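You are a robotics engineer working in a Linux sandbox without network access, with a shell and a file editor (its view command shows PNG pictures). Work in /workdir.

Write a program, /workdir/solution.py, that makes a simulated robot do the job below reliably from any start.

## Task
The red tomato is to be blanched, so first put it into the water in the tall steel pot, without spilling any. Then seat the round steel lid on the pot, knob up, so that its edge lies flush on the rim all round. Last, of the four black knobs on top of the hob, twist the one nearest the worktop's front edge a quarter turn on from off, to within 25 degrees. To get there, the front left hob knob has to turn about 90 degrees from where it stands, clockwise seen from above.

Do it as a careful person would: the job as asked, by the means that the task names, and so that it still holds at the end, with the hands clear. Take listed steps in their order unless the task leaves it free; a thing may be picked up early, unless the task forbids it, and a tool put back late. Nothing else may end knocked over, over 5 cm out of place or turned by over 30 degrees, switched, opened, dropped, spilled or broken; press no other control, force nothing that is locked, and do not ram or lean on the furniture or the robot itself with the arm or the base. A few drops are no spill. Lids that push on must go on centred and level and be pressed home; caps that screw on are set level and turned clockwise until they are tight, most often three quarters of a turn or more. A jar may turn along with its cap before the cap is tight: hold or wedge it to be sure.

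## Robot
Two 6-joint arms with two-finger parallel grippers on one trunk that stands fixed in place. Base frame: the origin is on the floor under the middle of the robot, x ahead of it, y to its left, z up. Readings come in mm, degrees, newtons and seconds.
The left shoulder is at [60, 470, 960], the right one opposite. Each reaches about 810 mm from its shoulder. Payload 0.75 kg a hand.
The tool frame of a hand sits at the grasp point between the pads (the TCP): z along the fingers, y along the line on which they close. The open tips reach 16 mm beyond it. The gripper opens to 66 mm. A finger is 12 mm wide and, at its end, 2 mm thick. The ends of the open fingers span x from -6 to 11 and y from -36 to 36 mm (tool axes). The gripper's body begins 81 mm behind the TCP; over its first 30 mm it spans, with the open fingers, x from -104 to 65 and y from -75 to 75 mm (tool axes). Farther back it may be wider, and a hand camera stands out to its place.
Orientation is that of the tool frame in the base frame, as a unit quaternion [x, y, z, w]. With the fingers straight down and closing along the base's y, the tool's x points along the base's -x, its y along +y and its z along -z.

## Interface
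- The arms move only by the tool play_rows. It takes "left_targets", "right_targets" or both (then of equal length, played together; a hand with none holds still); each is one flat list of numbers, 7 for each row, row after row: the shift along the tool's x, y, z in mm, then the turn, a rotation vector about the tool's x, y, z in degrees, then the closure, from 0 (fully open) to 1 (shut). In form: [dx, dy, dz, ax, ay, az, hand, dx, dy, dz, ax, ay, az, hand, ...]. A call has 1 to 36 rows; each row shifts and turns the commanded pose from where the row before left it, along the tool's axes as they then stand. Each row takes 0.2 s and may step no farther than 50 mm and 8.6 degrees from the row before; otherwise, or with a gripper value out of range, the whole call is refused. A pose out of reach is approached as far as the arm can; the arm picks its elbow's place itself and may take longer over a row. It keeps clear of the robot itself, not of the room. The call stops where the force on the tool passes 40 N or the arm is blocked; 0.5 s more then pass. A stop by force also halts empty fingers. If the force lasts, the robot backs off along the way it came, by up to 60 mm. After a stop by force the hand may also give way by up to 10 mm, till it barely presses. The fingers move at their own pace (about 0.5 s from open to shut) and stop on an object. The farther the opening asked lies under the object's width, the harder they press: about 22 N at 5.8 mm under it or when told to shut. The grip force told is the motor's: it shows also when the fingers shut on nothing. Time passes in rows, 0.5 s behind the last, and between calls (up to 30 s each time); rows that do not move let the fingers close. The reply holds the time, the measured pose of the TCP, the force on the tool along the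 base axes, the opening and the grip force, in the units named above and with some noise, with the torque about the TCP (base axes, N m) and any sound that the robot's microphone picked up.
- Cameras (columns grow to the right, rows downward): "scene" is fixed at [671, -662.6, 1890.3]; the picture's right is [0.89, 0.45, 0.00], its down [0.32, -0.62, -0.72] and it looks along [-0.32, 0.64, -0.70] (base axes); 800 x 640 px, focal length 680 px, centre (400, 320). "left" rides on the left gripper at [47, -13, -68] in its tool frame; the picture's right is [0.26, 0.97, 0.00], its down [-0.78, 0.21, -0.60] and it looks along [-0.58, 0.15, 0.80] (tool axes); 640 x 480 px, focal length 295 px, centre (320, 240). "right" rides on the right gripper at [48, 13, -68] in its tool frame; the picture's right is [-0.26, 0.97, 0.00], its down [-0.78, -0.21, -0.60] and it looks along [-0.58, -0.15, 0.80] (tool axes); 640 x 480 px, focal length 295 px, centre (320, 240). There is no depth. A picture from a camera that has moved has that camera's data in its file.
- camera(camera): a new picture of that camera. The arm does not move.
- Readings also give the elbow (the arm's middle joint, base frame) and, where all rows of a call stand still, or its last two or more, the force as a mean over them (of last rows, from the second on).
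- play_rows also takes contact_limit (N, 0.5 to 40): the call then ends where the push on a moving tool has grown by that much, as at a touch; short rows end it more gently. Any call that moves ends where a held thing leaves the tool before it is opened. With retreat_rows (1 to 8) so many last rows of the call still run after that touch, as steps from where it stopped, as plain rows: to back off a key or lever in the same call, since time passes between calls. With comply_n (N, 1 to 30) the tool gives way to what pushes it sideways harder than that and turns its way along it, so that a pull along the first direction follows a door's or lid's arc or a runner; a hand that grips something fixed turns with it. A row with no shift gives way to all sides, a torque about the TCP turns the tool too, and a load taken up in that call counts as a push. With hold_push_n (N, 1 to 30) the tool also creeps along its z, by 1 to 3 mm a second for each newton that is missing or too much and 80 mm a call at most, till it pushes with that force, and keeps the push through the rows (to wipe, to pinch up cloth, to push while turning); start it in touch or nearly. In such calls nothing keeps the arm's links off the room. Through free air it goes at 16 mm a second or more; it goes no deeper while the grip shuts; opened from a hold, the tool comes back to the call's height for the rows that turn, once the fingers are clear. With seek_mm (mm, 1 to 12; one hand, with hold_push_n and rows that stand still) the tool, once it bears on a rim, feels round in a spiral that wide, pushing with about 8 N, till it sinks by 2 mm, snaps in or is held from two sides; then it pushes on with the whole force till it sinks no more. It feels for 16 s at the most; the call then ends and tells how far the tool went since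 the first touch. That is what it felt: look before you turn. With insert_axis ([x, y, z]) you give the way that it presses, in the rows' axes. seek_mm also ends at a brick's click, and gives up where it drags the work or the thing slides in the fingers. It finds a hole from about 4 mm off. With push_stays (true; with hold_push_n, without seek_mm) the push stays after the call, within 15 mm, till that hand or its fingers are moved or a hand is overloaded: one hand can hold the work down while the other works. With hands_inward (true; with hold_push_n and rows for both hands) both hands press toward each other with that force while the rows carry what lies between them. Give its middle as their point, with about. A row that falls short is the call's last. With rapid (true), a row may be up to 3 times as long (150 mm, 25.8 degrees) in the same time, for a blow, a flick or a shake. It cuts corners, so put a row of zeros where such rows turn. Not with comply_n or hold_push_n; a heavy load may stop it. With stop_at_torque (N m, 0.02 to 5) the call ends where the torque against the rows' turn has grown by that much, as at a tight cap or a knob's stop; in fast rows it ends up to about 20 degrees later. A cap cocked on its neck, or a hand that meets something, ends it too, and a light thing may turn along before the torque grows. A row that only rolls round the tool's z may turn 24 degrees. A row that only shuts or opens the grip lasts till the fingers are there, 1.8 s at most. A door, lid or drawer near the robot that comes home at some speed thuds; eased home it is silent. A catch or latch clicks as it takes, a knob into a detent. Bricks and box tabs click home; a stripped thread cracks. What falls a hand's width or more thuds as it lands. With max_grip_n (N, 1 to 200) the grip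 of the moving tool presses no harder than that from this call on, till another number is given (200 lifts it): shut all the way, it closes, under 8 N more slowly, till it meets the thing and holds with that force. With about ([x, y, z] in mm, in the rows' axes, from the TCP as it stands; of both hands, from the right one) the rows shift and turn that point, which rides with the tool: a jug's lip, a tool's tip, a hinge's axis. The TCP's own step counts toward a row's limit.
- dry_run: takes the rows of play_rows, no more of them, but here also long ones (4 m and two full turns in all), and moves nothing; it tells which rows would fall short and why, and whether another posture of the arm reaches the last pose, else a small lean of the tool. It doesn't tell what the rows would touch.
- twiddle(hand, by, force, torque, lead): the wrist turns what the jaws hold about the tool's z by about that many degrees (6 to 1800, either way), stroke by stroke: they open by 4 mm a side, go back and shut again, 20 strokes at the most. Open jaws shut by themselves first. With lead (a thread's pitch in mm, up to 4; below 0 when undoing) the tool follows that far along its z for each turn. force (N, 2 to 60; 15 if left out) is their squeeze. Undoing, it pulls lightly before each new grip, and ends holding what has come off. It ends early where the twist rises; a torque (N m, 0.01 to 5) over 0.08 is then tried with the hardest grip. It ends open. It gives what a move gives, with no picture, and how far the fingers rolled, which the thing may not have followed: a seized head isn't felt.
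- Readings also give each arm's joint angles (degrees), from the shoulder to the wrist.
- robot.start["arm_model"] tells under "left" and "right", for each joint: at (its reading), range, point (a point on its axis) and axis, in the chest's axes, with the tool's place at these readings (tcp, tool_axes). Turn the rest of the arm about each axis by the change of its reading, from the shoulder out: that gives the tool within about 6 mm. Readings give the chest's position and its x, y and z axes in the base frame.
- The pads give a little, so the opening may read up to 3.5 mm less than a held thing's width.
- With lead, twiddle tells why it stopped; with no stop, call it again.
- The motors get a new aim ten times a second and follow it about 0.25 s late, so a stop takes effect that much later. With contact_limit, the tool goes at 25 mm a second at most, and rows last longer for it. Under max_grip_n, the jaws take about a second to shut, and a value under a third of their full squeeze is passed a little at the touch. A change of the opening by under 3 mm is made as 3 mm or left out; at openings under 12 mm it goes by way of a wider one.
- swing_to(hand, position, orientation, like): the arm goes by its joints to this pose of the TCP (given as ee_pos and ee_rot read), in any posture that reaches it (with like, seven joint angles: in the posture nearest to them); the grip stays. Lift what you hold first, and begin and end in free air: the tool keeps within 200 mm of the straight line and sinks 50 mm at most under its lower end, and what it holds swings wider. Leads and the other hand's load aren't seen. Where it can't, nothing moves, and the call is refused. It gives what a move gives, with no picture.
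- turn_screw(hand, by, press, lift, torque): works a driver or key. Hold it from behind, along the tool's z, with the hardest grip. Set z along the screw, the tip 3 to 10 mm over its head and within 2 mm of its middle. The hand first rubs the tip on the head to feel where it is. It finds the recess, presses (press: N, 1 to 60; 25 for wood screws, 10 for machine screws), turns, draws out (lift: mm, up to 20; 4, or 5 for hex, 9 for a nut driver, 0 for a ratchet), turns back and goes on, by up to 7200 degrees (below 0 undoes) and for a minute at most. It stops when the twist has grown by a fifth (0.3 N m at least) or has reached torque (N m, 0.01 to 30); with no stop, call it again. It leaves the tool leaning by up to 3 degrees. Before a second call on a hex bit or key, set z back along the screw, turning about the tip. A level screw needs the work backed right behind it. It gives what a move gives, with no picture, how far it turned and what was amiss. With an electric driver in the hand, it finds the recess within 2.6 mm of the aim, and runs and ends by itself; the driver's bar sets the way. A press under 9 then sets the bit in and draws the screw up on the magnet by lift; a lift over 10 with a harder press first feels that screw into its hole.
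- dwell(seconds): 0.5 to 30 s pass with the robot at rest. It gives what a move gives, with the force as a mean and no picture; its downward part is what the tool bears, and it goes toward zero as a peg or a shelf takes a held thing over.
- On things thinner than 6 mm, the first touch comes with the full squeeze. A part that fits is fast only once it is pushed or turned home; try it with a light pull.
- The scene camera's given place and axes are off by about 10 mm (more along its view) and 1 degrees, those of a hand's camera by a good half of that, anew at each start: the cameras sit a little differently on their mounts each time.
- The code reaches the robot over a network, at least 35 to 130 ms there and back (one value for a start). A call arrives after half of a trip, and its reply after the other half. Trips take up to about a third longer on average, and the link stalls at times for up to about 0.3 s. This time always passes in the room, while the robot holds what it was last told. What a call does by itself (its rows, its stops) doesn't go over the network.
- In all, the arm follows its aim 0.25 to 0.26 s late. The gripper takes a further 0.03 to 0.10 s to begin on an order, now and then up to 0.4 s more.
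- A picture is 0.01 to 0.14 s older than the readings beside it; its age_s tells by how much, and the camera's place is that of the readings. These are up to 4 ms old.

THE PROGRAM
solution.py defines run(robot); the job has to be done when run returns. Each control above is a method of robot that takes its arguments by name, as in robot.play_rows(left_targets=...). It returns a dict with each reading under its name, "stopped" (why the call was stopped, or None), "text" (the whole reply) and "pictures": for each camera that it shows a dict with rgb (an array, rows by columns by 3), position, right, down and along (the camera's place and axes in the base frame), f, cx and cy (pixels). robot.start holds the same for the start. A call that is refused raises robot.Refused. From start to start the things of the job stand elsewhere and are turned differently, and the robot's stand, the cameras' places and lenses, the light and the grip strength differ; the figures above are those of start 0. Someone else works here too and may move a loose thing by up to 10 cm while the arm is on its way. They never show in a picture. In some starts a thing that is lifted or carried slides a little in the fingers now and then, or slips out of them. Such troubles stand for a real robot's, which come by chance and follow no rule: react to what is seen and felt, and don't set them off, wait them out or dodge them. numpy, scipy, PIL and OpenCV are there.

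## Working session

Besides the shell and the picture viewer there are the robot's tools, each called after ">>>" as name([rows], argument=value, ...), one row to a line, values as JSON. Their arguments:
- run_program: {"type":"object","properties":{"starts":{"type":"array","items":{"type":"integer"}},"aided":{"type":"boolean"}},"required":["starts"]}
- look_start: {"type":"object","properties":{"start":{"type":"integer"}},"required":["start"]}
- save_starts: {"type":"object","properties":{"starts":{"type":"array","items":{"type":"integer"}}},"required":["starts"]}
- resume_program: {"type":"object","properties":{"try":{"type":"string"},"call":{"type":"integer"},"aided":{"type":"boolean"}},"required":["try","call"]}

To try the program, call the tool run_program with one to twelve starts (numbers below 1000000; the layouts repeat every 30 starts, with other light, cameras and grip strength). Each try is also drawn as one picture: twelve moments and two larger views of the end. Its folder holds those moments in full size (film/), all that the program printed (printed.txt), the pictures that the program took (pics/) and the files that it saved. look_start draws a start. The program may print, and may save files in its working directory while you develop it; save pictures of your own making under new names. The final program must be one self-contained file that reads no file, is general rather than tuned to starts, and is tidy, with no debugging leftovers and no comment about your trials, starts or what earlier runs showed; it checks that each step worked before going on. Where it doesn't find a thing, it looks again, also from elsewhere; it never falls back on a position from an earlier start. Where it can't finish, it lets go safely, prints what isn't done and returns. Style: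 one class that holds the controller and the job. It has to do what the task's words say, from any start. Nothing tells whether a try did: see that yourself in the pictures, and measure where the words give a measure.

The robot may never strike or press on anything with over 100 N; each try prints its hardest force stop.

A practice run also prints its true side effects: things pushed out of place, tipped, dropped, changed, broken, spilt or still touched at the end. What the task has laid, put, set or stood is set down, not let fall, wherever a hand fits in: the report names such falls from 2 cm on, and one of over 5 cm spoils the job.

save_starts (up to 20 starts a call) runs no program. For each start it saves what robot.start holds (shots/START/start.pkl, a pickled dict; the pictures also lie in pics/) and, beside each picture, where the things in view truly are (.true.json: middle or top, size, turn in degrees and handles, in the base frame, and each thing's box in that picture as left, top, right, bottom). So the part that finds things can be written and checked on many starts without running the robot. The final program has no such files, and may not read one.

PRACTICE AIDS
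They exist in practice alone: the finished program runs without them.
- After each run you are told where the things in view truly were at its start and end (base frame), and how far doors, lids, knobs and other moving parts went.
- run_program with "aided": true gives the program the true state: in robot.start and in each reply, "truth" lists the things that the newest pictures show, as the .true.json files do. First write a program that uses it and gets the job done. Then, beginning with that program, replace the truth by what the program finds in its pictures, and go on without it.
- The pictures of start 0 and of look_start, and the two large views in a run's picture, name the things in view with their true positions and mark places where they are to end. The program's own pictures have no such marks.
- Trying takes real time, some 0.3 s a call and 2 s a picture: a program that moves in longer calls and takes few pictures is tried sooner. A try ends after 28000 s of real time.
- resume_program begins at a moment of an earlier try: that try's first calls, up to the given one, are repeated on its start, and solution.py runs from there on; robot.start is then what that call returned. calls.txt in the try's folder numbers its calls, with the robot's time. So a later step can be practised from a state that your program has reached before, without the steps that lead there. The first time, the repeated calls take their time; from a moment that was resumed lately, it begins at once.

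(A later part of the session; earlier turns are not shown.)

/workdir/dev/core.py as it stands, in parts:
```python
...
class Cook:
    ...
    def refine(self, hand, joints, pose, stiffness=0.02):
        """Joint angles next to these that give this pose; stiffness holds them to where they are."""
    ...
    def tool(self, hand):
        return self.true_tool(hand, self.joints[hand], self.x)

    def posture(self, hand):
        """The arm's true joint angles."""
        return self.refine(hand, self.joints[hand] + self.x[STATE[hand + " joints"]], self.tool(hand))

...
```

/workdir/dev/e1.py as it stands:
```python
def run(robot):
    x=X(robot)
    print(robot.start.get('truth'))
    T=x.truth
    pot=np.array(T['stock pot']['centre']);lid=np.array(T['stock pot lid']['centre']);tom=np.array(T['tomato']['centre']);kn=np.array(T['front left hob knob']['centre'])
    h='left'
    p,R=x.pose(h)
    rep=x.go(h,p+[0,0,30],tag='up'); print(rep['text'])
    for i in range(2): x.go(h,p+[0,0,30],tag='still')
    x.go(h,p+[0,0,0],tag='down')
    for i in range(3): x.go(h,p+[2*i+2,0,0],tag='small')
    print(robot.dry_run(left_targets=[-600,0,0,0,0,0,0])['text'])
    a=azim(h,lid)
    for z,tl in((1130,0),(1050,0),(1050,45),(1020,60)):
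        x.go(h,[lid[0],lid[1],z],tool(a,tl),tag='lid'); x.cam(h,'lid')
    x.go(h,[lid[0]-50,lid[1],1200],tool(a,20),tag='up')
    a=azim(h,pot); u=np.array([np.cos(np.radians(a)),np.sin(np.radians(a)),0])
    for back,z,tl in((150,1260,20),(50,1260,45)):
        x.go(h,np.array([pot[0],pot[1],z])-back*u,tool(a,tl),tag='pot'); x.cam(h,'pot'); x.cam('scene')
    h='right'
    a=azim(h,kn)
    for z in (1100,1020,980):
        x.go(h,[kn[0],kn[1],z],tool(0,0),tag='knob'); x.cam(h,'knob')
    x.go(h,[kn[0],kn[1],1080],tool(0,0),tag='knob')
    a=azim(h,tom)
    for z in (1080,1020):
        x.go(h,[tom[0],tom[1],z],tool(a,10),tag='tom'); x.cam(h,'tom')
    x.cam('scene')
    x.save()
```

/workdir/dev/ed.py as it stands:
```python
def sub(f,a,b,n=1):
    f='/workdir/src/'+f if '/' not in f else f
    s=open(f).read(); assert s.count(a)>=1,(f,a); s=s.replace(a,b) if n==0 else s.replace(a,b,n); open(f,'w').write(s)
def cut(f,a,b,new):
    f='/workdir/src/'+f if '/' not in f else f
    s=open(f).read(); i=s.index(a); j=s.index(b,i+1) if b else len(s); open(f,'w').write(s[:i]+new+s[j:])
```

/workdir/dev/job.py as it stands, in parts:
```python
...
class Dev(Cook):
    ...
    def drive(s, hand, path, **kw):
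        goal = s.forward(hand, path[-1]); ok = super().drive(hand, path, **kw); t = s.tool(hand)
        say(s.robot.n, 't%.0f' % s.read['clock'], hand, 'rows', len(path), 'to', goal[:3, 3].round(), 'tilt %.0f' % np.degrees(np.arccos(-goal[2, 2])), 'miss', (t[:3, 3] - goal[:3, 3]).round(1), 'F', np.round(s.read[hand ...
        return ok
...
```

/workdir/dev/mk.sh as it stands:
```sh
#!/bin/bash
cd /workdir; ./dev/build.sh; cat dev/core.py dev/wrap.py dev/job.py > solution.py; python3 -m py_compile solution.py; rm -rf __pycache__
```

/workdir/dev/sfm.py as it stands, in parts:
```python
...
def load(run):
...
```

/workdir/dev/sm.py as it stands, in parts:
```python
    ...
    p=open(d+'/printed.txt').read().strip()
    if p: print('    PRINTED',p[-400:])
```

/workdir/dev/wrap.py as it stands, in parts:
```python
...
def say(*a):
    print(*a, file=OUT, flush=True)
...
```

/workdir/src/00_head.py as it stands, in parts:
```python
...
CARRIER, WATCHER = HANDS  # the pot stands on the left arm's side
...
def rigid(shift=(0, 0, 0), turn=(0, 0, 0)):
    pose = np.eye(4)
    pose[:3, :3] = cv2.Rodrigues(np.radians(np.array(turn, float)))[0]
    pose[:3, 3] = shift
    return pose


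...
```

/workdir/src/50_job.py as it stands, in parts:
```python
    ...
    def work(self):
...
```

>>> run_program(starts=[2,5,11,16,21,25,28,29], aided=true)

```text
start 2: the program crashed; ended at 99 s after 52 calls; force stops 0; side effects: stock pot lid is still touched; picture: runs/011_start2/film.png
truly, at the start (base frame, mm): tomato middle [394.0, -39.0, 955.0], turned -91.0 degrees; stock pot middle [494.0, 161.0, 1032.0], turned -89.0 degrees; stock pot lid middle [513.0, 516.0, 960.0], turned 89.0 degrees; front left hob knob middle [475.0, -218.0, 945.0], turned to 0.0 degrees (shut 0.0, open 165.0); dial middle [600.0, -400.0, 978.0], turned to 0.0 degrees (shut 0.0, open 355.0); kitchen timer middle [600.0, -400.0, 947.0], turned -90.0 degrees; back left hob knob middle [537.0, -218.0, 945.0], turned to 0.0 degrees (shut 0.0, open 165.0); oven function dial middle [360.0, 197.0, 836.0], turned to 0.0 degrees (shut 0.0, open 180.0); lower microwave power dial middle [630.0, 730.0, 1110.0], turned to 180.0 degrees (shut 0.0, open 180.0); lower microwave timer dial middle [630.0, 730.0, 1028.0], turned to 0.0 degrees (shut 0.0, open 300.0); back right hob knob middle [599.0, -218.0, 945.0], turned to 0.0 degrees (shut 0.0, open 165.0); upper microwave timer dial middle [615.0, 759.0, 1280.0], turned to 0.0 degrees (shut 0.0, open 300.0)
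truly, at the end (base frame, mm): stock pot middle [494.0, 161.0, 1032.0], turned -89.0 degrees; stock pot lid middle [494.0, 163.0, 1151.0], turned 48.0 degrees; front left hob knob middle [475.0, -218.0, 945.0], turned to 0.0 degrees (shut 0.0, open 165.0); oven function dial middle [360.0, 197.0, 836.0], turned to 0.0 degrees (shut 0.0, open 180.0); oven glove middle [339.0, 25.0, 767.0], turned -90.0 degrees; back left hob knob middle [537.0, -218.0, 945.0], turned to 0.0 degrees (shut 0.0, open 165.0)
truly, parts that move: front left hob knob turns from 0 (shut) to 165 (open) degrees: 0 at the start, 0 to 0 on the way, 0 at the end; dial turns from 0 (shut) to 355 (open) degrees: 0 at the start, 0 to 0 on the way, 0 at the end; back left hob knob turns from 0 (shut) to 165 (open) degrees: 0 at the start, 0 to 0 on the way, 0 at the end; oven function dial turns from 0 (shut) to 180 (open) degrees: 0 at the start, 0 to 0 on the way, 0 at the end; lower microwave power dial turns from 0 (shut) to 180 (open) degrees: 180 at the start, 180 to 180 on the way, 180 at the end; lower microwave timer dial turns from 0 (shut) to 300 (open) degrees: 0 at the start, 0 to 0 on the way, 0 at the end; back right hob knob turns from 0 (shut) to 165 (open) degrees: 0 at the start, 0 to 0 on the way, 0 at the end; upper microwave timer dial turns from 0 (shut) to 300 (open) degrees: 0 at the start, 0 to 0 on the way, 0 at the end
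Traceback (most recent call last):
  File "solution.py", line 1330, in run
    c.work()
    ~~~~~~^^
  File "solution.py", line 1254, in work
    steps[0][0]()
    ~~~~~~~~~~~^^
  File "solution.py", line 1321, in f
    say('==', name, *[x for x in a if isinstance(x, str)]); r = getattr(Cook, name)(s, *a, **k)
                                                                ~~~~~~~~~~~~~~~~~~~^^^^^^^^^^^^
  File "solution.py", line 1175, in seat_lid
    self.place_lid()
    ~~~~~~~~~~~~~~^^
  File "solution.py", line 1321, in f
    say('==', name, *[x for x in a if isinstance(x, str)]); r = getattr(Cook, name)(s, *a, **k)
                                                                ~~~~~~~~~~~~~~~~~~~^^^^^^^^^^^^
  File "solution.py", line 1156, in place_lid
    self.drive(CARRIER, [self.refine(CARRIER, self.posture(CARRIER), rigid(off) @ self.tool(CARRIER))], False)
    ~~~~~~~~~~^^^^^^^^^^^^^^^^^^^^^^^^^^^^^^^^^^^^^^^^^^^^^^^^^^^^^^^^^^^^^^^^^^^^^^^^^^^^^^^^^^^^^^^^^^^^^^^^
TypeError: Dev.drive() takes 3 positional arguments but 4 were given

start 5: the program crashed; ended at 98 s after 52 calls; force stops 0; side effects: stock pot lid is still touched; picture: runs/011_start5/film.png
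truly, at the start (base frame, mm): tomato middle [294.0, -39.0, 955.0], turned -91.0 degrees; stock pot middle [512.0, 185.0, 1032.0], turned -84.0 degrees; stock pot lid middle [357.0, 533.0, 960.0], turned 164.0 degrees; front left hob knob middle [375.0, -218.0, 945.0], turned to 0.0 degrees (shut 0.0, open 165.0); dial middle [500.0, -400.0, 978.0], turned to 0.0 degrees (shut 0.0, open 355.0); kitchen timer middle [500.0, -400.0, 947.0], turned -90.0 degrees; back left hob knob middle [437.0, -218.0, 945.0], turned to 0.0 degrees (shut 0.0, open 165.0); back right hob knob middle [499.0, -218.0, 945.0], turned to 0.0 degrees (shut 0.0, open 165.0); front right hob knob middle [561.0, -218.0, 945.0], turned to 0.0 degrees (shut 0.0, open 165.0)
truly, at the end (base frame, mm): stock pot middle [512.0, 185.0, 1032.0], turned -84.0 degrees; stock pot lid middle [511.0, 186.0, 1151.0], turned 119.0 degrees; front left hob knob middle [375.0, -218.0, 945.0], turned to 0.0 degrees (shut 0.0, open 165.0); back left hob knob middle [437.0, -218.0, 945.0], turned to 0.0 degrees (shut 0.0, open 165.0); back right hob knob middle [499.0, -218.0, 945.0], turned to 0.0 degrees (shut 0.0, open 165.0); front right hob knob middle [561.0, -218.0, 945.0], turned to 0.0 degrees (shut 0.0, open 165.0)
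truly, parts that move: front left hob knob turns from 0 (shut) to 165 (open) degrees: 0 at the start, 0 to 0 on the way, 0 at the end; dial turns from 0 (shut) to 355 (open) degrees: 0 at the start, 0 to 0 on the way, 0 at the end; back left hob knob turns from 0 (shut) to 165 (open) degrees: 0 at the start, 0 to 0 on the way, 0 at the end; back right hob knob turns from 0 (shut) to 165 (open) degrees: 0 at the start, 0 to 0 on the way, 0 at the end; front right hob knob turns from 0 (shut) to 165 (open) degrees: 0 at the start, 0 to 0 on the way, 0 at the end; lower microwave power dial turns from 0 (shut) to 180 (open) degrees: 180 at the start, 180 to 180 on the way, 180 at the end; upper microwave power dial turns from 0 (shut) to 180 (open) degrees: 180 at the start, 180 to 180 on the way, 180 at the end; lower microwave timer dial turns from 0 (shut) to 300 (open) degrees: 0 at the start, 0 to 0 on the way, 0 at the end
Traceback (most recent call last):
  File "solution.py", line 1330, in run
    c.work()
    ~~~~~~^^
  File "solution.py", line 1254, in work
    steps[0][0]()
    ~~~~~~~~~~~^^
  File "solution.py", line 1321, in f
    say('==', name, *[x for x in a if isinstance(x, str)]); r = getattr(Cook, name)(s, *a, **k)
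                                                                ~~~~~~~~~~~~~~~~~~~^^^^^^^^^^^^
  File "solution.py", line 1175, in seat_lid
    self.place_lid()
    ~~~~~~~~~~~~~~^^
  File "solution.py", line 1321, in f
    say('==', name, *[x for x in a if isinstance(x, str)]); r = getattr(Cook, name)(s, *a, **k)
                                                                ~~~~~~~~~~~~~~~~~~~^^^^^^^^^^^^
  File "solution.py", line 1156, in place_lid
    self.drive(CARRIER, [self.refine(CARRIER, self.posture(CARRIER), rigid(off) @ self.tool(CARRIER))], False)
    ~~~~~~~~~~^^^^^^^^^^^^^^^^^^^^^^^^^^^^^^^^^^^^^^^^^^^^^^^^^^^^^^^^^^^^^^^^^^^^^^^^^^^^^^^^^^^^^^^^^^^^^^^^
TypeError: Dev.drive() takes 3 positional arguments but 4 were given

start 11: the program crashed; ended at 99 s after 51 calls; force stops 0; side effects: stock pot lid is still touched; picture: runs/011_start11/film.png
truly, at the start (base frame, mm): tomato middle [294.0, -39.0, 955.0], turned -91.0 degrees; stock pot middle [424.0, 145.0, 1032.0], turned 13.0 degrees; stock pot lid middle [393.0, 519.0, 960.0], turned 5.0 degrees; front left hob knob middle [375.0, -218.0, 945.0], turned to 0.0 degrees (shut 0.0, open 165.0); dial middle [500.0, -400.0, 978.0], turned to 0.0 degrees (shut 0.0, open 355.0); kitchen timer middle [500.0, -400.0, 947.0], turned -90.0 degrees; lower microwave power dial middle [530.0, 730.0, 1110.0], turned to 180.0 degrees (shut 0.0, open 180.0); back left hob knob middle [437.0, -218.0, 945.0], turned to 0.0 degrees (shut 0.0, open 165.0); lower microwave timer dial middle [530.0, 730.0, 1028.0], turned to 0.0 degrees (shut 0.0, open 300.0); upper microwave timer dial middle [515.0, 759.0, 1280.0], turned to 0.0 degrees (shut 0.0, open 300.0); back right hob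 knob middle [499.0, -218.0, 945.0], turned to 0.0 degrees (shut 0.0, open 165.0); upper microwave power dial middle [515.0, 759.0, 1362.0], turned to 180.0 degrees (shut 0.0, open 180.0); front right hob knob middle [561.0, -218.0, 945.0], turned to 0.0 degrees (shut 0.0, open 165.0)
truly, at the end (base frame, mm): stock pot middle [424.0, 146.0, 1032.0], turned 13.0 degrees; stock pot lid middle [424.0, 147.0, 1150.0], turned -45.0 degrees; front left hob knob middle [375.0, -218.0, 945.0], turned to 0.0 degrees (shut 0.0, open 165.0); back left hob knob middle [437.0, -218.0, 945.0], turned to 0.0 degrees (shut 0.0, open 165.0); oven glove middle [239.0, 25.0, 767.0], turned -90.0 degrees; back right hob knob middle [499.0, -218.0, 945.0], turned to 0.0 degrees (shut 0.0, open 165.0)
truly, parts that move: front left hob knob turns from 0 (shut) to 165 (open) degrees: 0 at the start, 0 to 0 on the way, 0 at the end; dial turns from 0 (shut) to 355 (open) degrees: 0 at the start, 0 to 0 on the way, 0 at the end; lower microwave power dial turns from 0 (shut) to 180 (open) degrees: 180 at the start, 180 to 180 on the way, 180 at the end; back left hob knob turns from 0 (shut) to 165 (open) degrees: 0 at the start, 0 to 0 on the way, 0 at the end; lower microwave timer dial turns from 0 (shut) to 300 (open) degrees: 0 at the start, 0 to 0 on the way, 0 at the end; upper microwave timer dial turns from 0 (shut) to 300 (open) degrees: 0 at the start, 0 to 0 on the way, 0 at the end; back right hob knob turns from 0 (shut) to 165 (open) degrees: 0 at the start, 0 to 0 on the way, 0 at the end; upper microwave power dial turns from 0 (shut) to 180 (open) degrees: 180 at the start, 180 to 180 on the way, 180 at the end
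Traceback (most recent call last):
  File "solution.py", line 1330, in run
    c.work()
    ~~~~~~^^
  File "solution.py", line 1254, in work
    steps[0][0]()
    ~~~~~~~~~~~^^
  File "solution.py", line 1321, in f
    say('==', name, *[x for x in a if isinstance(x, str)]); r = getattr(Cook, name)(s, *a, **k)
                                                                ~~~~~~~~~~~~~~~~~~~^^^^^^^^^^^^
  File "solution.py", line 1175, in seat_lid
    self.place_lid()
    ~~~~~~~~~~~~~~^^
  File "solution.py", line 1321, in f
    say('==', name, *[x for x in a if isinstance(x, str)]); r = getattr(Cook, name)(s, *a, **k)
                                                                ~~~~~~~~~~~~~~~~~~~^^^^^^^^^^^^
  File "solution.py", line 1156, in place_lid
    self.drive(CARRIER, [self.refine(CARRIER, self.posture(CARRIER), rigid(off) @ self.tool(CARRIER))], False)
    ~~~~~~~~~~^^^^^^^^^^^^^^^^^^^^^^^^^^^^^^^^^^^^^^^^^^^^^^^^^^^^^^^^^^^^^^^^^^^^^^^^^^^^^^^^^^^^^^^^^^^^^^^^
TypeError: Dev.drive() takes 3 positional arguments but 4 were given

start 16: the program crashed; ended at 132 s after 73 calls; force stops 0; side effects: stock pot lid is still touched; picture: runs/011_start16/film.png
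truly, at the start (base frame, mm): tomato middle [394.0, -39.0, 955.0], turned -91.0 degrees; stock pot middle [594.0, 204.0, 1032.0], turned 125.0 degrees; stock pot lid middle [455.0, 540.0, 960.0], turned -89.0 degrees; front left hob knob middle [475.0, -218.0, 945.0], turned to 0.0 degrees (shut 0.0, open 165.0); dial middle [600.0, -400.0, 978.0], turned to 0.0 degrees (shut 0.0, open 355.0); kitchen timer middle [600.0, -400.0, 947.0], turned -90.0 degrees; back left hob knob middle [537.0, -218.0, 945.0], turned to 0.0 degrees (shut 0.0, open 165.0); lower microwave power dial middle [630.0, 730.0, 1110.0], turned to 180.0 degrees (shut 0.0, open 180.0); oven function dial middle [360.0, 197.0, 836.0], turned to 0.0 degrees (shut 0.0, open 180.0); lower microwave timer dial middle [630.0, 730.0, 1028.0], turned to 0.0 degrees (shut 0.0, open 300.0); back right hob knob middle [599.0, -218.0, 945.0], turned to 0.0 degrees (shut 0.0, open 165.0)
truly, at the end (base frame, mm): stock pot middle [594.0, 204.0, 1032.0], turned 125.0 degrees; stock pot lid middle [593.0, 205.0, 1151.0], turned -123.0 degrees; front left hob knob middle [475.0, -218.0, 945.0], turned to 0.0 degrees (shut 0.0, open 165.0)
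truly, parts that move: front left hob knob turns from 0 (shut) to 165 (open) degrees: 0 at the start, 0 to 0 on the way, 0 at the end; dial turns from 0 (shut) to 355 (open) degrees: 0 at the start, 0 to 0 on the way, 0 at the end; back left hob knob turns from 0 (shut) to 165 (open) degrees: 0 at the start, 0 to 0 on the way, 0 at the end; lower microwave power dial turns from 0 (shut) to 180 (open) degrees: 180 at the start, 180 to 180 on the way, 180 at the end; oven function dial turns from 0 (shut) to 180 (open) degrees: 0 at the start, 0 to 0 on the way, 0 at the end; lower microwave timer dial turns from 0 (shut) to 300 (open) degrees: 0 at the start, 0 to 0 on the way, 0 at the end; back right hob knob turns from 0 (shut) to 165 (open) degrees: 0 at the start, 0 to 0 on the way, 0 at the end; upper microwave timer dial turns from 0 (shut) to 300 (open) degrees: 0 at the start, 0 to 0 on the way, 0 at the end
Traceback (most recent call last):
  File "solution.py", line 1330, in run
    c.work()
    ~~~~~~^^
  File "solution.py", line 1254, in work
    steps[0][0]()
    ~~~~~~~~~~~^^
  File "solution.py", line 1321, in f
    say('==', name, *[x for x in a if isinstance(x, str)]); r = getattr(Cook, name)(s, *a, **k)
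                                                                ~~~~~~~~~~~~~~~~~~~^^^^^^^^^^^^
  File "solution.py", line 1175, in seat_lid
    self.place_lid()
    ~~~~~~~~~~~~~~^^
  File "solution.py", line 1321, in f
    say('==', name, *[x for x in a if isinstance(x, str)]); r = getattr(Cook, name)(s, *a, **k)
                                                                ~~~~~~~~~~~~~~~~~~~^^^^^^^^^^^^
  File "solution.py", line 1156, in place_lid
    self.drive(CARRIER, [self.refine(CARRIER, self.posture(CARRIER), rigid(off) @ self.tool(CARRIER))], False)
    ~~~~~~~~~~^^^^^^^^^^^^^^^^^^^^^^^^^^^^^^^^^^^^^^^^^^^^^^^^^^^^^^^^^^^^^^^^^^^^^^^^^^^^^^^^^^^^^^^^^^^^^^^^
TypeError: Dev.drive() takes 3 positional arguments but 4 were given

start 21: the program ran to its end; ended at 168 s after 94 calls; force stops 1, the hardest at 40 N; side effects: none; picture: runs/011_start21/film.png
truly, at the start (base frame, mm): tomato middle [294.0, 161.0, 955.0], turned -91.0 degrees; stock pot middle [507.0, 378.0, 1032.0], turned -161.0 degrees; stock pot lid middle [358.0, 733.0, 960.0], turned -163.0 degrees; front left hob knob middle [375.0, -18.0, 945.0], turned to 0.0 degrees (shut 0.0, open 165.0); dial middle [500.0, -200.0, 978.0], turned to 0.0 degrees (shut 0.0, open 355.0); kitchen timer middle [500.0, -200.0, 947.0], turned -90.0 degrees
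truly, at the end (base frame, mm): stock pot middle [507.0, 378.0, 1032.0], turned -161.0 degrees; stock pot lid middle [506.0, 377.0, 1150.0], turned 144.0 degrees; front left hob knob middle [375.0, -18.0, 945.0], turned to 92.8 degrees (shut 0.0, open 165.0); dial middle [500.0, -200.0, 978.0], turned to 0.0 degrees (shut 0.0, open 355.0); kitchen timer middle [500.0, -200.0, 947.0], turned -90.0 degrees
truly, parts that move: front left hob knob turns from 0 (shut) to 165 (open) degrees: 0 at the start, 0 to 92.8 on the way, 92.8 at the end; dial turns from 0 (shut) to 355 (open) degrees: 0 at the start, 0 to 0 on the way, 0 at the end; back left hob knob turns from 0 (shut) to 165 (open) degrees: 0 at the start, 0 to 0 on the way, 0 at the end; back right hob knob turns from 0 (shut) to 165 (open) degrees: 0 at the start, 0 to 0 on the way, 0 at the end; front right hob knob turns from 0 (shut) to 165 (open) degrees: 0 at the start, 0 to 0 on the way, 0 at the end; oven temperature dial turns from 0 (shut) to 240 (open) degrees: 0 at the start, 0 to 0 on the way, 0 at the end; oven function dial turns from 0 (shut) to 180 (open) degrees: 0 at the start, 0 to 0 on the way, 0 at the end; oven door turns from 0 (shut) to 88 (open) degrees: -0 at the start, -0 to -0 on the way, -0 at the end

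start 25: the program ran to its end; ended at 179 s after 97 calls; force stops 0; side effects: none; picture: runs/011_start25/film.png
truly, at the start (base frame, mm): tomato middle [394.0, -39.0, 955.0], turned -91.0 degrees; stock pot middle [606.0, 202.0, 1032.0], turned 83.0 degrees; stock pot lid middle [449.0, 522.0, 960.0], turned -86.0 degrees; front left hob knob middle [475.0, -218.0, 945.0], turned to 0.0 degrees (shut 0.0, open 165.0); dial middle [600.0, -400.0, 978.0], turned to 0.0 degrees (shut 0.0, open 355.0); kitchen timer middle [600.0, -400.0, 947.0], turned -90.0 degrees; back left hob knob middle [537.0, -218.0, 945.0], turned to 0.0 degrees (shut 0.0, open 165.0); oven function dial middle [360.0, 197.0, 836.0], turned to 0.0 degrees (shut 0.0, open 180.0); lower microwave timer dial middle [630.0, 730.0, 1028.0], turned to 0.0 degrees (shut 0.0, open 300.0); back right hob knob middle [599.0, -218.0, 945.0], turned to 0.0 degrees (shut 0.0, open 165.0)
truly, at the end (base frame, mm): stock pot middle [606.0, 202.0, 1032.0], turned 83.0 degrees; stock pot lid middle [605.0, 203.0, 1150.0], turned -126.0 degrees; front left hob knob middle [475.0, -218.0, 945.0], turned to 89.7 degrees (shut 0.0, open 165.0); dial middle [600.0, -400.0, 978.0], turned to 0.0 degrees (shut 0.0, open 355.0); kitchen timer middle [600.0, -400.0, 947.0], turned -90.0 degrees; upper microwave power dial middle [615.0, 759.0, 1362.0], turned to 180.0 degrees (shut 0.0, open 180.0)
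truly, parts that move: front left hob knob turns from 0 (shut) to 165 (open) degrees: 0 at the start, 0 to 89.7 on the way, 89.7 at the end; dial turns from 0 (shut) to 355 (open) degrees: 0 at the start, 0 to 0 on the way, 0 at the end; back left hob knob turns from 0 (shut) to 165 (open) degrees: 0 at the start, 0 to 0 on the way, 0 at the end; oven function dial turns from 0 (shut) to 180 (open) degrees: 0 at the start, 0 to 0 on the way, 0 at the end; lower microwave timer dial turns from 0 (shut) to 300 (open) degrees: 0 at the start, 0 to 0 on the way, 0 at the end; back right hob knob turns from 0 (shut) to 165 (open) degrees: 0 at the start, 0 to 0 on the way, 0 at the end; upper microwave power dial turns from 0 (shut) to 180 (open) degrees: 180 at the start, 180 to 180 on the way, 180 at the end; lower microwave power dial turns from 0 (shut) to 180 (open) degrees: 180 at the start, 180 to 180 on the way, 180 at the end

start 28: the program ran to its end; ended at 77 s after 39 calls; force stops 6, the hardest at 40 N; side effects: none; picture: runs/011_start28/film.png
truly, at the start (base frame, mm): tomato middle [494.0, -89.0, 955.0], turned -91.0 degrees; stock pot middle [620.0, 133.0, 1032.0], turned 9.0 degrees; stock pot lid middle [613.0, 469.0, 960.0], turned 86.0 degrees; front left hob knob middle [575.0, -268.0, 945.0], turned to 0.0 degrees (shut 0.0, open 165.0); dial middle [700.0, -450.0, 978.0], turned to 0.0 degrees (shut 0.0, open 355.0); back left hob knob middle [637.0, -268.0, 945.0], turned to 0.0 degrees (shut 0.0, open 165.0)
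truly, at the end (base frame, mm): tomato middle [495.0, -93.0, 955.0], turned -85.0 degrees; stock pot middle [620.0, 133.0, 1032.0], turned 9.0 degrees; stock pot lid middle [613.0, 469.0, 960.0], turned 86.0 degrees; front left hob knob middle [575.0, -268.0, 945.0], turned to 0.0 degrees (shut 0.0, open 165.0)
truly, parts that move: front left hob knob turns from 0 (shut) to 165 (open) degrees: 0 at the start, 0 to 0 on the way, 0 at the end; dial turns from 0 (shut) to 355 (open) degrees: 0 at the start, 0 to 0 on the way, 0 at the end; back left hob knob turns from 0 (shut) to 165 (open) degrees: 0 at the start, 0 to 0 on the way, 0 at the end; upper microwave timer dial turns from 0 (shut) to 300 (open) degrees: 0 at the start, 0 to 0 on the way, 0 at the end; lower microwave power dial turns from 0 (shut) to 180 (open) degrees: 180 at the start, 180 to 180 on the way, 180 at the end; lower microwave timer dial turns from 0 (shut) to 300 (open) degrees: 0 at the start, 0 to 0 on the way, 0 at the end; upper microwave power dial turns from 0 (shut) to 180 (open) degrees: 180 at the start, 180 to 180 on the way, 180 at the end; lower microwave door turns from 0 (shut) to 100 (open) degrees: 0 at the start, 0 to 0 on the way, 0 at the end
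Stopped, as the left arm is held up on its way. Not done: the tomato isn't in the pot; the lid isn't seated; the knob isn't turned a quarter on.

start 29: the program ran to its end; ended at 156 s after 79 calls; force stops 0; side effects: none; picture: runs/011_start29/film.png
truly, at the start (base frame, mm): tomato middle [494.0, -39.0, 955.0], turned -91.0 degrees; stock pot middle [625.0, 175.0, 1032.0], turned -94.0 degrees; stock pot lid middle [570.0, 480.0, 960.0], turned -90.0 degrees; front left hob knob middle [575.0, -218.0, 945.0], turned to 0.0 degrees (shut 0.0, open 165.0); dial middle [700.0, -400.0, 978.0], turned to 0.0 degrees (shut 0.0, open 355.0)
truly, at the end (base frame, mm): stock pot middle [625.0, 175.0, 1032.0], turned -94.0 degrees; stock pot lid middle [625.0, 176.0, 1150.0], turned -118.0 degrees; front left hob knob middle [575.0, -218.0, 945.0], turned to 90.3 degrees (shut 0.0, open 165.0)
truly, parts that move: front left hob knob turns from 0 (shut) to 165 (open) degrees: 0 at the start, 0 to 90.3 on the way, 90.3 at the end; dial turns from 0 (shut) to 355 (open) degrees: 0 at the start, 0 to 0 on the way, 0 at the end; lower microwave power dial turns from 0 (shut) to 180 (open) degrees: 180 at the start, 180 to 180 on the way, 180 at the end; back left hob knob turns from 0 (shut) to 165 (open) degrees: 0 at the start, 0 to 0 on the way, 0 at the end; oven function dial turns from 0 (shut) to 180 (open) degrees: 0 at the start, 0 to 0 on the way, 0 at the end; oven temperature dial turns from 0 (shut) to 240 (open) degrees: 0 at the start, 0 to 0 on the way, 0 at the end; back right hob knob turns from 0 (shut) to 165 (open) degrees: 0 at the start, 0 to 0 on the way, 0 at the end; front right hob knob turns from 0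 (shut) to 165 (open) degrees: 0 at the start, 0 to 0 on the way, 0 at the end
```

```bash
cd /workdir && python3 dev/sm.py 011 | cut -c1-330
```

```text
011_start11: tom1 lid1 knob0 F27 el48 w55.0/37.4 rel z972.[-1. 0.6 2.7] ang [1120, 1180] NO:48s-pot 
    PRINTED                                 ~~~~~~~~~~~~~~~~~~~^^^^^^^^^^^^
  File "solution.py", line 1156, in place_lid
    self.drive(CARRIER, [self.refine(CARRIER, self.posture(CARRIER), rigid(off) @ self.tool(CARRIER))], False)
    ~~~~~~~~~~^^^^^^^^^^^^^^^^^^^^^^^^^^^^^^^^^^^^^^^^^^^^^^^^^^^^^^^^^^^^^^^^^^^^^^^^^^^^^^^^^^^^^^^^^^^^^^^^
TypeError: Dev.drive() takes 3 positional arguments but 4 were given
011_start16: tom1 lid2 knob0 F37 el24 w58.8/37.4/38.5 rel z972.[-0.6 0.2 0.5] ang [1120, 1182] NO:0s-lid,8l-lid,10l-lid,42l-lid,58l-lid 
    STOPPED 49 stopped in row 5 (left hand): the held thing left the tool; the commanded pose is now the measured one | clock: 95.2
    49 t95 left rows 24 to [ 590.  202. 1205.] tilt 48 miss [-99.5 327.5 -75.6] F [ 1. -1.  1.] w 0.0 FAILED
     53 see left lid ok 0.82/0.88/1.1 moved [-24.4 8.7 -0. ] err [ -3.6 -1.4 -19. ] tilt [-0. 0.]
    == lid_is_seated -> False
    PRINTED                                 ~~~~~~~~~~~~~~~~~~~^^^^^^^^^^^^
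  File "solution.py", line 1156, in place_lid
    self.drive(CARRIER, [self.refine(CARRIER, self.posture(CARRIER), rigid(off) @ self.tool(CARRIER))], False)
    ~~~~~~~~~~^^^^^^^^^^^^^^^^^^^^^^^^^^^^^^^^^^^^^^^^^^^^^^^^^^^^^^^^^^^^^^^^^^^^^^^^^^^^^^^^^^^^^^^^^^^^^^^^
TypeError: Dev.drive() takes 3 positional arguments but 4 were given
011_start2: tom1 lid1 knob0 F35 el38 w55.8/37.1 rel z972.[1.3 1.3 1.2] ang [1120, 1182] NO:45s-pot,49s-pot 
    PRINTED                                 ~~~~~~~~~~~~~~~~~~~^^^^^^^^^^^^
  File "solution.py", line 1156, in place_lid
    self.drive(CARRIER, [self.refine(CARRIER, self.posture(CARRIER), rigid(off) @ self.tool(CARRIER))], False)
    ~~~~~~~~~~^^^^^^^^^^^^^^^^^^^^^^^^^^^^^^^^^^^^^^^^^^^^^^^^^^^^^^^^^^^^^^^^^^^^^^^^^^^^^^^^^^^^^^^^^^^^^^^^
TypeError: Dev.drive() takes 3 positional arguments but 4 were given
011_start21: tom1 lid1 knob2 F34 el27 w57.8/37.8/29.7/30.0 rel z972.[ 0.8 -0.9 3. ] ang69.0/90.0 T tilt [-0. -0.3] rel [-0.3 -0.7 3.9] [1120, 1180] NO:22l-pot,46r-lid,77r-hob 
    STOPPED 68 stopped in row 15 (right hand): the force on the tool passed its limit at 40 N (the readings are from after the stop); the commanded pose i
    68 t125 right rows 17 to [373. -16. 959.] tilt 1 miss [-0.   0.6  0.3] F [10. 15.  8.] w 29.7 FAILED
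011_start25: tom1 lid2 knob1 F36 el26 w57.9/37.2/37.8/30.3 rel z972.[0.7 0.5 0.2] ang87.0 T tilt [-0.1 0.2] rel [-0.7 0.4 3.7] [1120, 1180] NO:41l-lid,56l-lid 
    STOPPED 48 stopped in row 7 (left hand): the held thing left the tool; the commanded pose is now the measured one | clock: 92.4
    48 t92 left rows 24 to [ 605.  204. 1206.] tilt 52 miss [-108.6  302.2  -43.4] F [1. 0. 2.] w 0.0 FAILED
     52 see left lid ok 0.71/0.87/0.8 moved [-23.7 10.2 0. ] err [ -3.3 0.5 -19. ] tilt [ 0. -0.]
    == lid_is_seated -> False
011_start28: tom1 lid0 knob0 F38 el15 w55.8 ang [930, 990] NO: 
    STOPPED 22 stopped in row 7 (left hand): the force on the tool passed its limit at 40 N (the readings are from after the stop); the commanded pose is 
    22 t42 left rows 22 to [ 638.  112. 1182.] tilt 69 miss [-149.2 -198.6 -126.1] F [-17.  28. -10.] w 55.8 FAILED
    STOPPED 24 stopped in row 6 (left hand): the force on the tool passed its limit at 40 N (the readings are from after the stop); the commanded pose is 
    24 t45 left rows 30 to [ 638.  112. 1182.] tilt 69 miss [-149.8 -188.6  -80. ] F [-19.  30. -15.] w 55.8 FAILED
    STOPPED 26 stopped in row 4 (left hand): the force on the tool passed its limit at 40 N (the readings are from after the stop); the commanded pose is 
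    26 t48 left rows 31 to [ 638.  112. 1182.] tilt 69 miss [-150.3 -187.6  -62.6] F [  8. -13.   9.] w 55.8 FAILED
    STOPPED 28 stopped in row 3 (left hand): the force on the tool passed its limit at 40 N (the readings are from after the stop); the commanded pose is 
    28 t50 left rows 12 to [ 478.  -83. 1004.] tilt 41 miss [  0.8   7.  124.7] F [-19.  28. -14.] w 55.8 FAILED
    STOPPED 33 stopped in row 7 (left hand): the force on the tool passed its limit at 40 N (the readings are from after the stop); the commanded pose is 
    33 t61 left rows 6 to [460. -77. 993.] tilt 41 miss [ 4.6 -5.  18. ] F [-19.  30.  -8.] w 65.9 FAILED
    STOPPED 36 stopped in row 3 (left hand): the force on the tool passed its limit at 40 N (the readings are from after the stop); the commanded pose is 
    36 t66 left rows 25 to [ 300.  470. 1240.] tilt 10 miss [ 158.3 -549.9 -194.5] F [-18.  28.  -9.] w 65.9 FAILED
    PRINTED Stopped, as the left arm is held up on its way. Not done: the tomato isn't in the pot; the lid isn't seated; the knob isn't turned a quarter on.
011_start29: tom1 lid1 knob1 F36 el24 w55.2/37.6/30.6 rel z983.[ 2.4 -0.2 2.5] ang87.0 T tilt [-0.3 0. ] rel [-0.1 1.3 4.1] [1120, 1180] NO:39l-lid,52s-pot,68r-hob 
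011_start5: tom1 lid1 knob0 F29 el43 w58.5/38.0 rel z972.[-0.5 -1.8 0.9] ang [1120, 1182] NO:49s-pot 
    PRINTED                                 ~~~~~~~~~~~~~~~~~~~^^^^^^^^^^^^
  File "solution.py", line 1156, in place_lid
    self.drive(CARRIER, [self.refine(CARRIER, self.posture(CARRIER), rigid(off) @ self.tool(CARRIER))], False)
    ~~~~~~~~~~^^^^^^^^^^^^^^^^^^^^^^^^^^^^^^^^^^^^^^^^^^^^^^^^^^^^^^^^^^^^^^^^^^^^^^^^^^^^^^^^^^^^^^^^^^^^^^^^
TypeError: Dev.drive() takes 3 positional arguments but 4 were given
```

```bash
cd /workdir
python3 - <<'E'
import sys; sys.path.insert(0,'dev')
from ed import *
sub('50_job.py','''            self.drive(CARRIER, [self.refine(CARRIER, self.posture(CARRIER), rigid(off) @ self.tool(CARRIER))], False)
''','''            centred = self.refine(CARRIER, self.posture(CARRIER), rigid(off) @ self.tool(CARRIER))
            self.drive(CARRIER, [centred], learn=False)
''')
sub('dev/job.py','''        c.work()
''','''        c.work()
    except Exception as e:
        import traceback; say(traceback.format_exc()); print('CRASH', repr(e)[:150])
''')
sub('dev/sm.py','p[-400:]','p[-160:]')
sub('dev/sm.py',"l[:150]","l[:75]")
import pickle,numpy as np
LOG,V=pickle.load(open('runs/011_start28/log.pkl','rb'))
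for n in range(16,38):
    r=LOG[n][2]
    if 'clock' in r: print(n,len(LOG[n][1].get('left_targets',[]))//7,r['left_ee_pos'],np.array(r['left_joint angles'])[[0,1,3,4,5,6]],r['left_wrist_force'],(r['stopped'] or '')[:18])
print(LOG[22][2]['stopped'])
E
```

```text
16 2 [461.7, -75.5, 983.9] [ 58.5  45.9  42.4 -20.4  55.3  35.6] [-16.9, 27.4, -6.2] 
17 2 [463.9, -76.1, 990.1] [ 58.5  46.   41.4 -20.8  55.5  35.9] [-18.4, 30.6, -7.5] 
19 7 [485.9, -91.1, 956.6] [ 57.3  56.5  27.7 -19.   58.2  33.3] [-19.3, 31.7, -6.0] 
20 3 [487.1, -91.3, 956.3] [ 57.1  56.8  27.3 -18.5  58.2  32.9] [-12.0, 18.1, 0.2] 
21 4 [487.3, -90.8, 959.7] [ 57.1  57.6  25.  -18.2  60.   32.4] [-18.8, 30.5, -6.2] 
22 24 [493.5, -88.3, 1056.7] [ 55.6  49.1  27.  -14.8  55.3  27. ] [-17.4, 28.5, -10.5] stopped in row 7 (
24 32 [492.9, -78.3, 1103.1] [ 55.   44.7  28.3 -14.2  54.4  26.3] [-19.1, 29.9, -14.7] stopped in row 6 (
26 33 [492.5, -77.3, 1120.6] [ 54.9  43.3  28.7 -14.1  53.1  26. ] [8.3, -13.4, 9.2] stopped in row 4 (
28 14 [483.9, -77.5, 1129.7] [ 55.5  41.8  29.7 -14.3  53.3  26.4] [-19.2, 28.1, -14.1] stopped in row 3 (
30 19 [484.9, -84.9, 1015.8] [ 57.   57.6  14.9 -17.1  67.7  29.4] [-6.8, 10.1, -0.6] 
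31 10 [490.2, -94.5, 966.5] [ 57.   58.2  23.1 -18.2  59.5  31.7] [-9.4, 14.5, -1.5] 
32 3 [489.9, -94.8, 959.0] [ 57.1  58.4  24.1 -18.5  58.9  32.2] [-1.0, 2.1, -0.1] 
33 7 [469.1, -84.3, 1010.9] [ 58.3  46.6  37.7 -20.4  55.   35.3] [-18.6, 29.5, -7.9] stopped in row 7 (
34 4 [470.4, -84.9, 1022.4] [ 58.3  46.7  35.6 -20.3  56.2  34.8] [-11.9, 19.8, -8.0] 
35 0 [470.2, -84.7, 1024.8] [ 58.3  46.7  35.3 -20.2  56.4  34.7] [-15.5, 25.8, -8.4] 
36 26 [463.2, -82.4, 1045.2] [ 58.6  44.6  35.6 -19.7  57.4  33.6] [-18.2, 27.8, -9.0] stopped in row 3 (
stopped in row 7 (left hand): the force on the tool passed its limit at 40 N (the readings are from after the stop); the commanded pose is now the measured one
```

```bash
cd /workdir && ls && wc -l src/*.py
```

```text
dev
pics
runs
shots
solution.py
src
start0
  123 src/00_head.py
   30 src/10_init.py
   82 src/20_kin.py
  103 src/25_move.py
  192 src/27_plan.py
   98 src/30_filter.py
  211 src/40_vision.py
  114 src/45_find.py
  311 src/50_job.py
 1264 total
```

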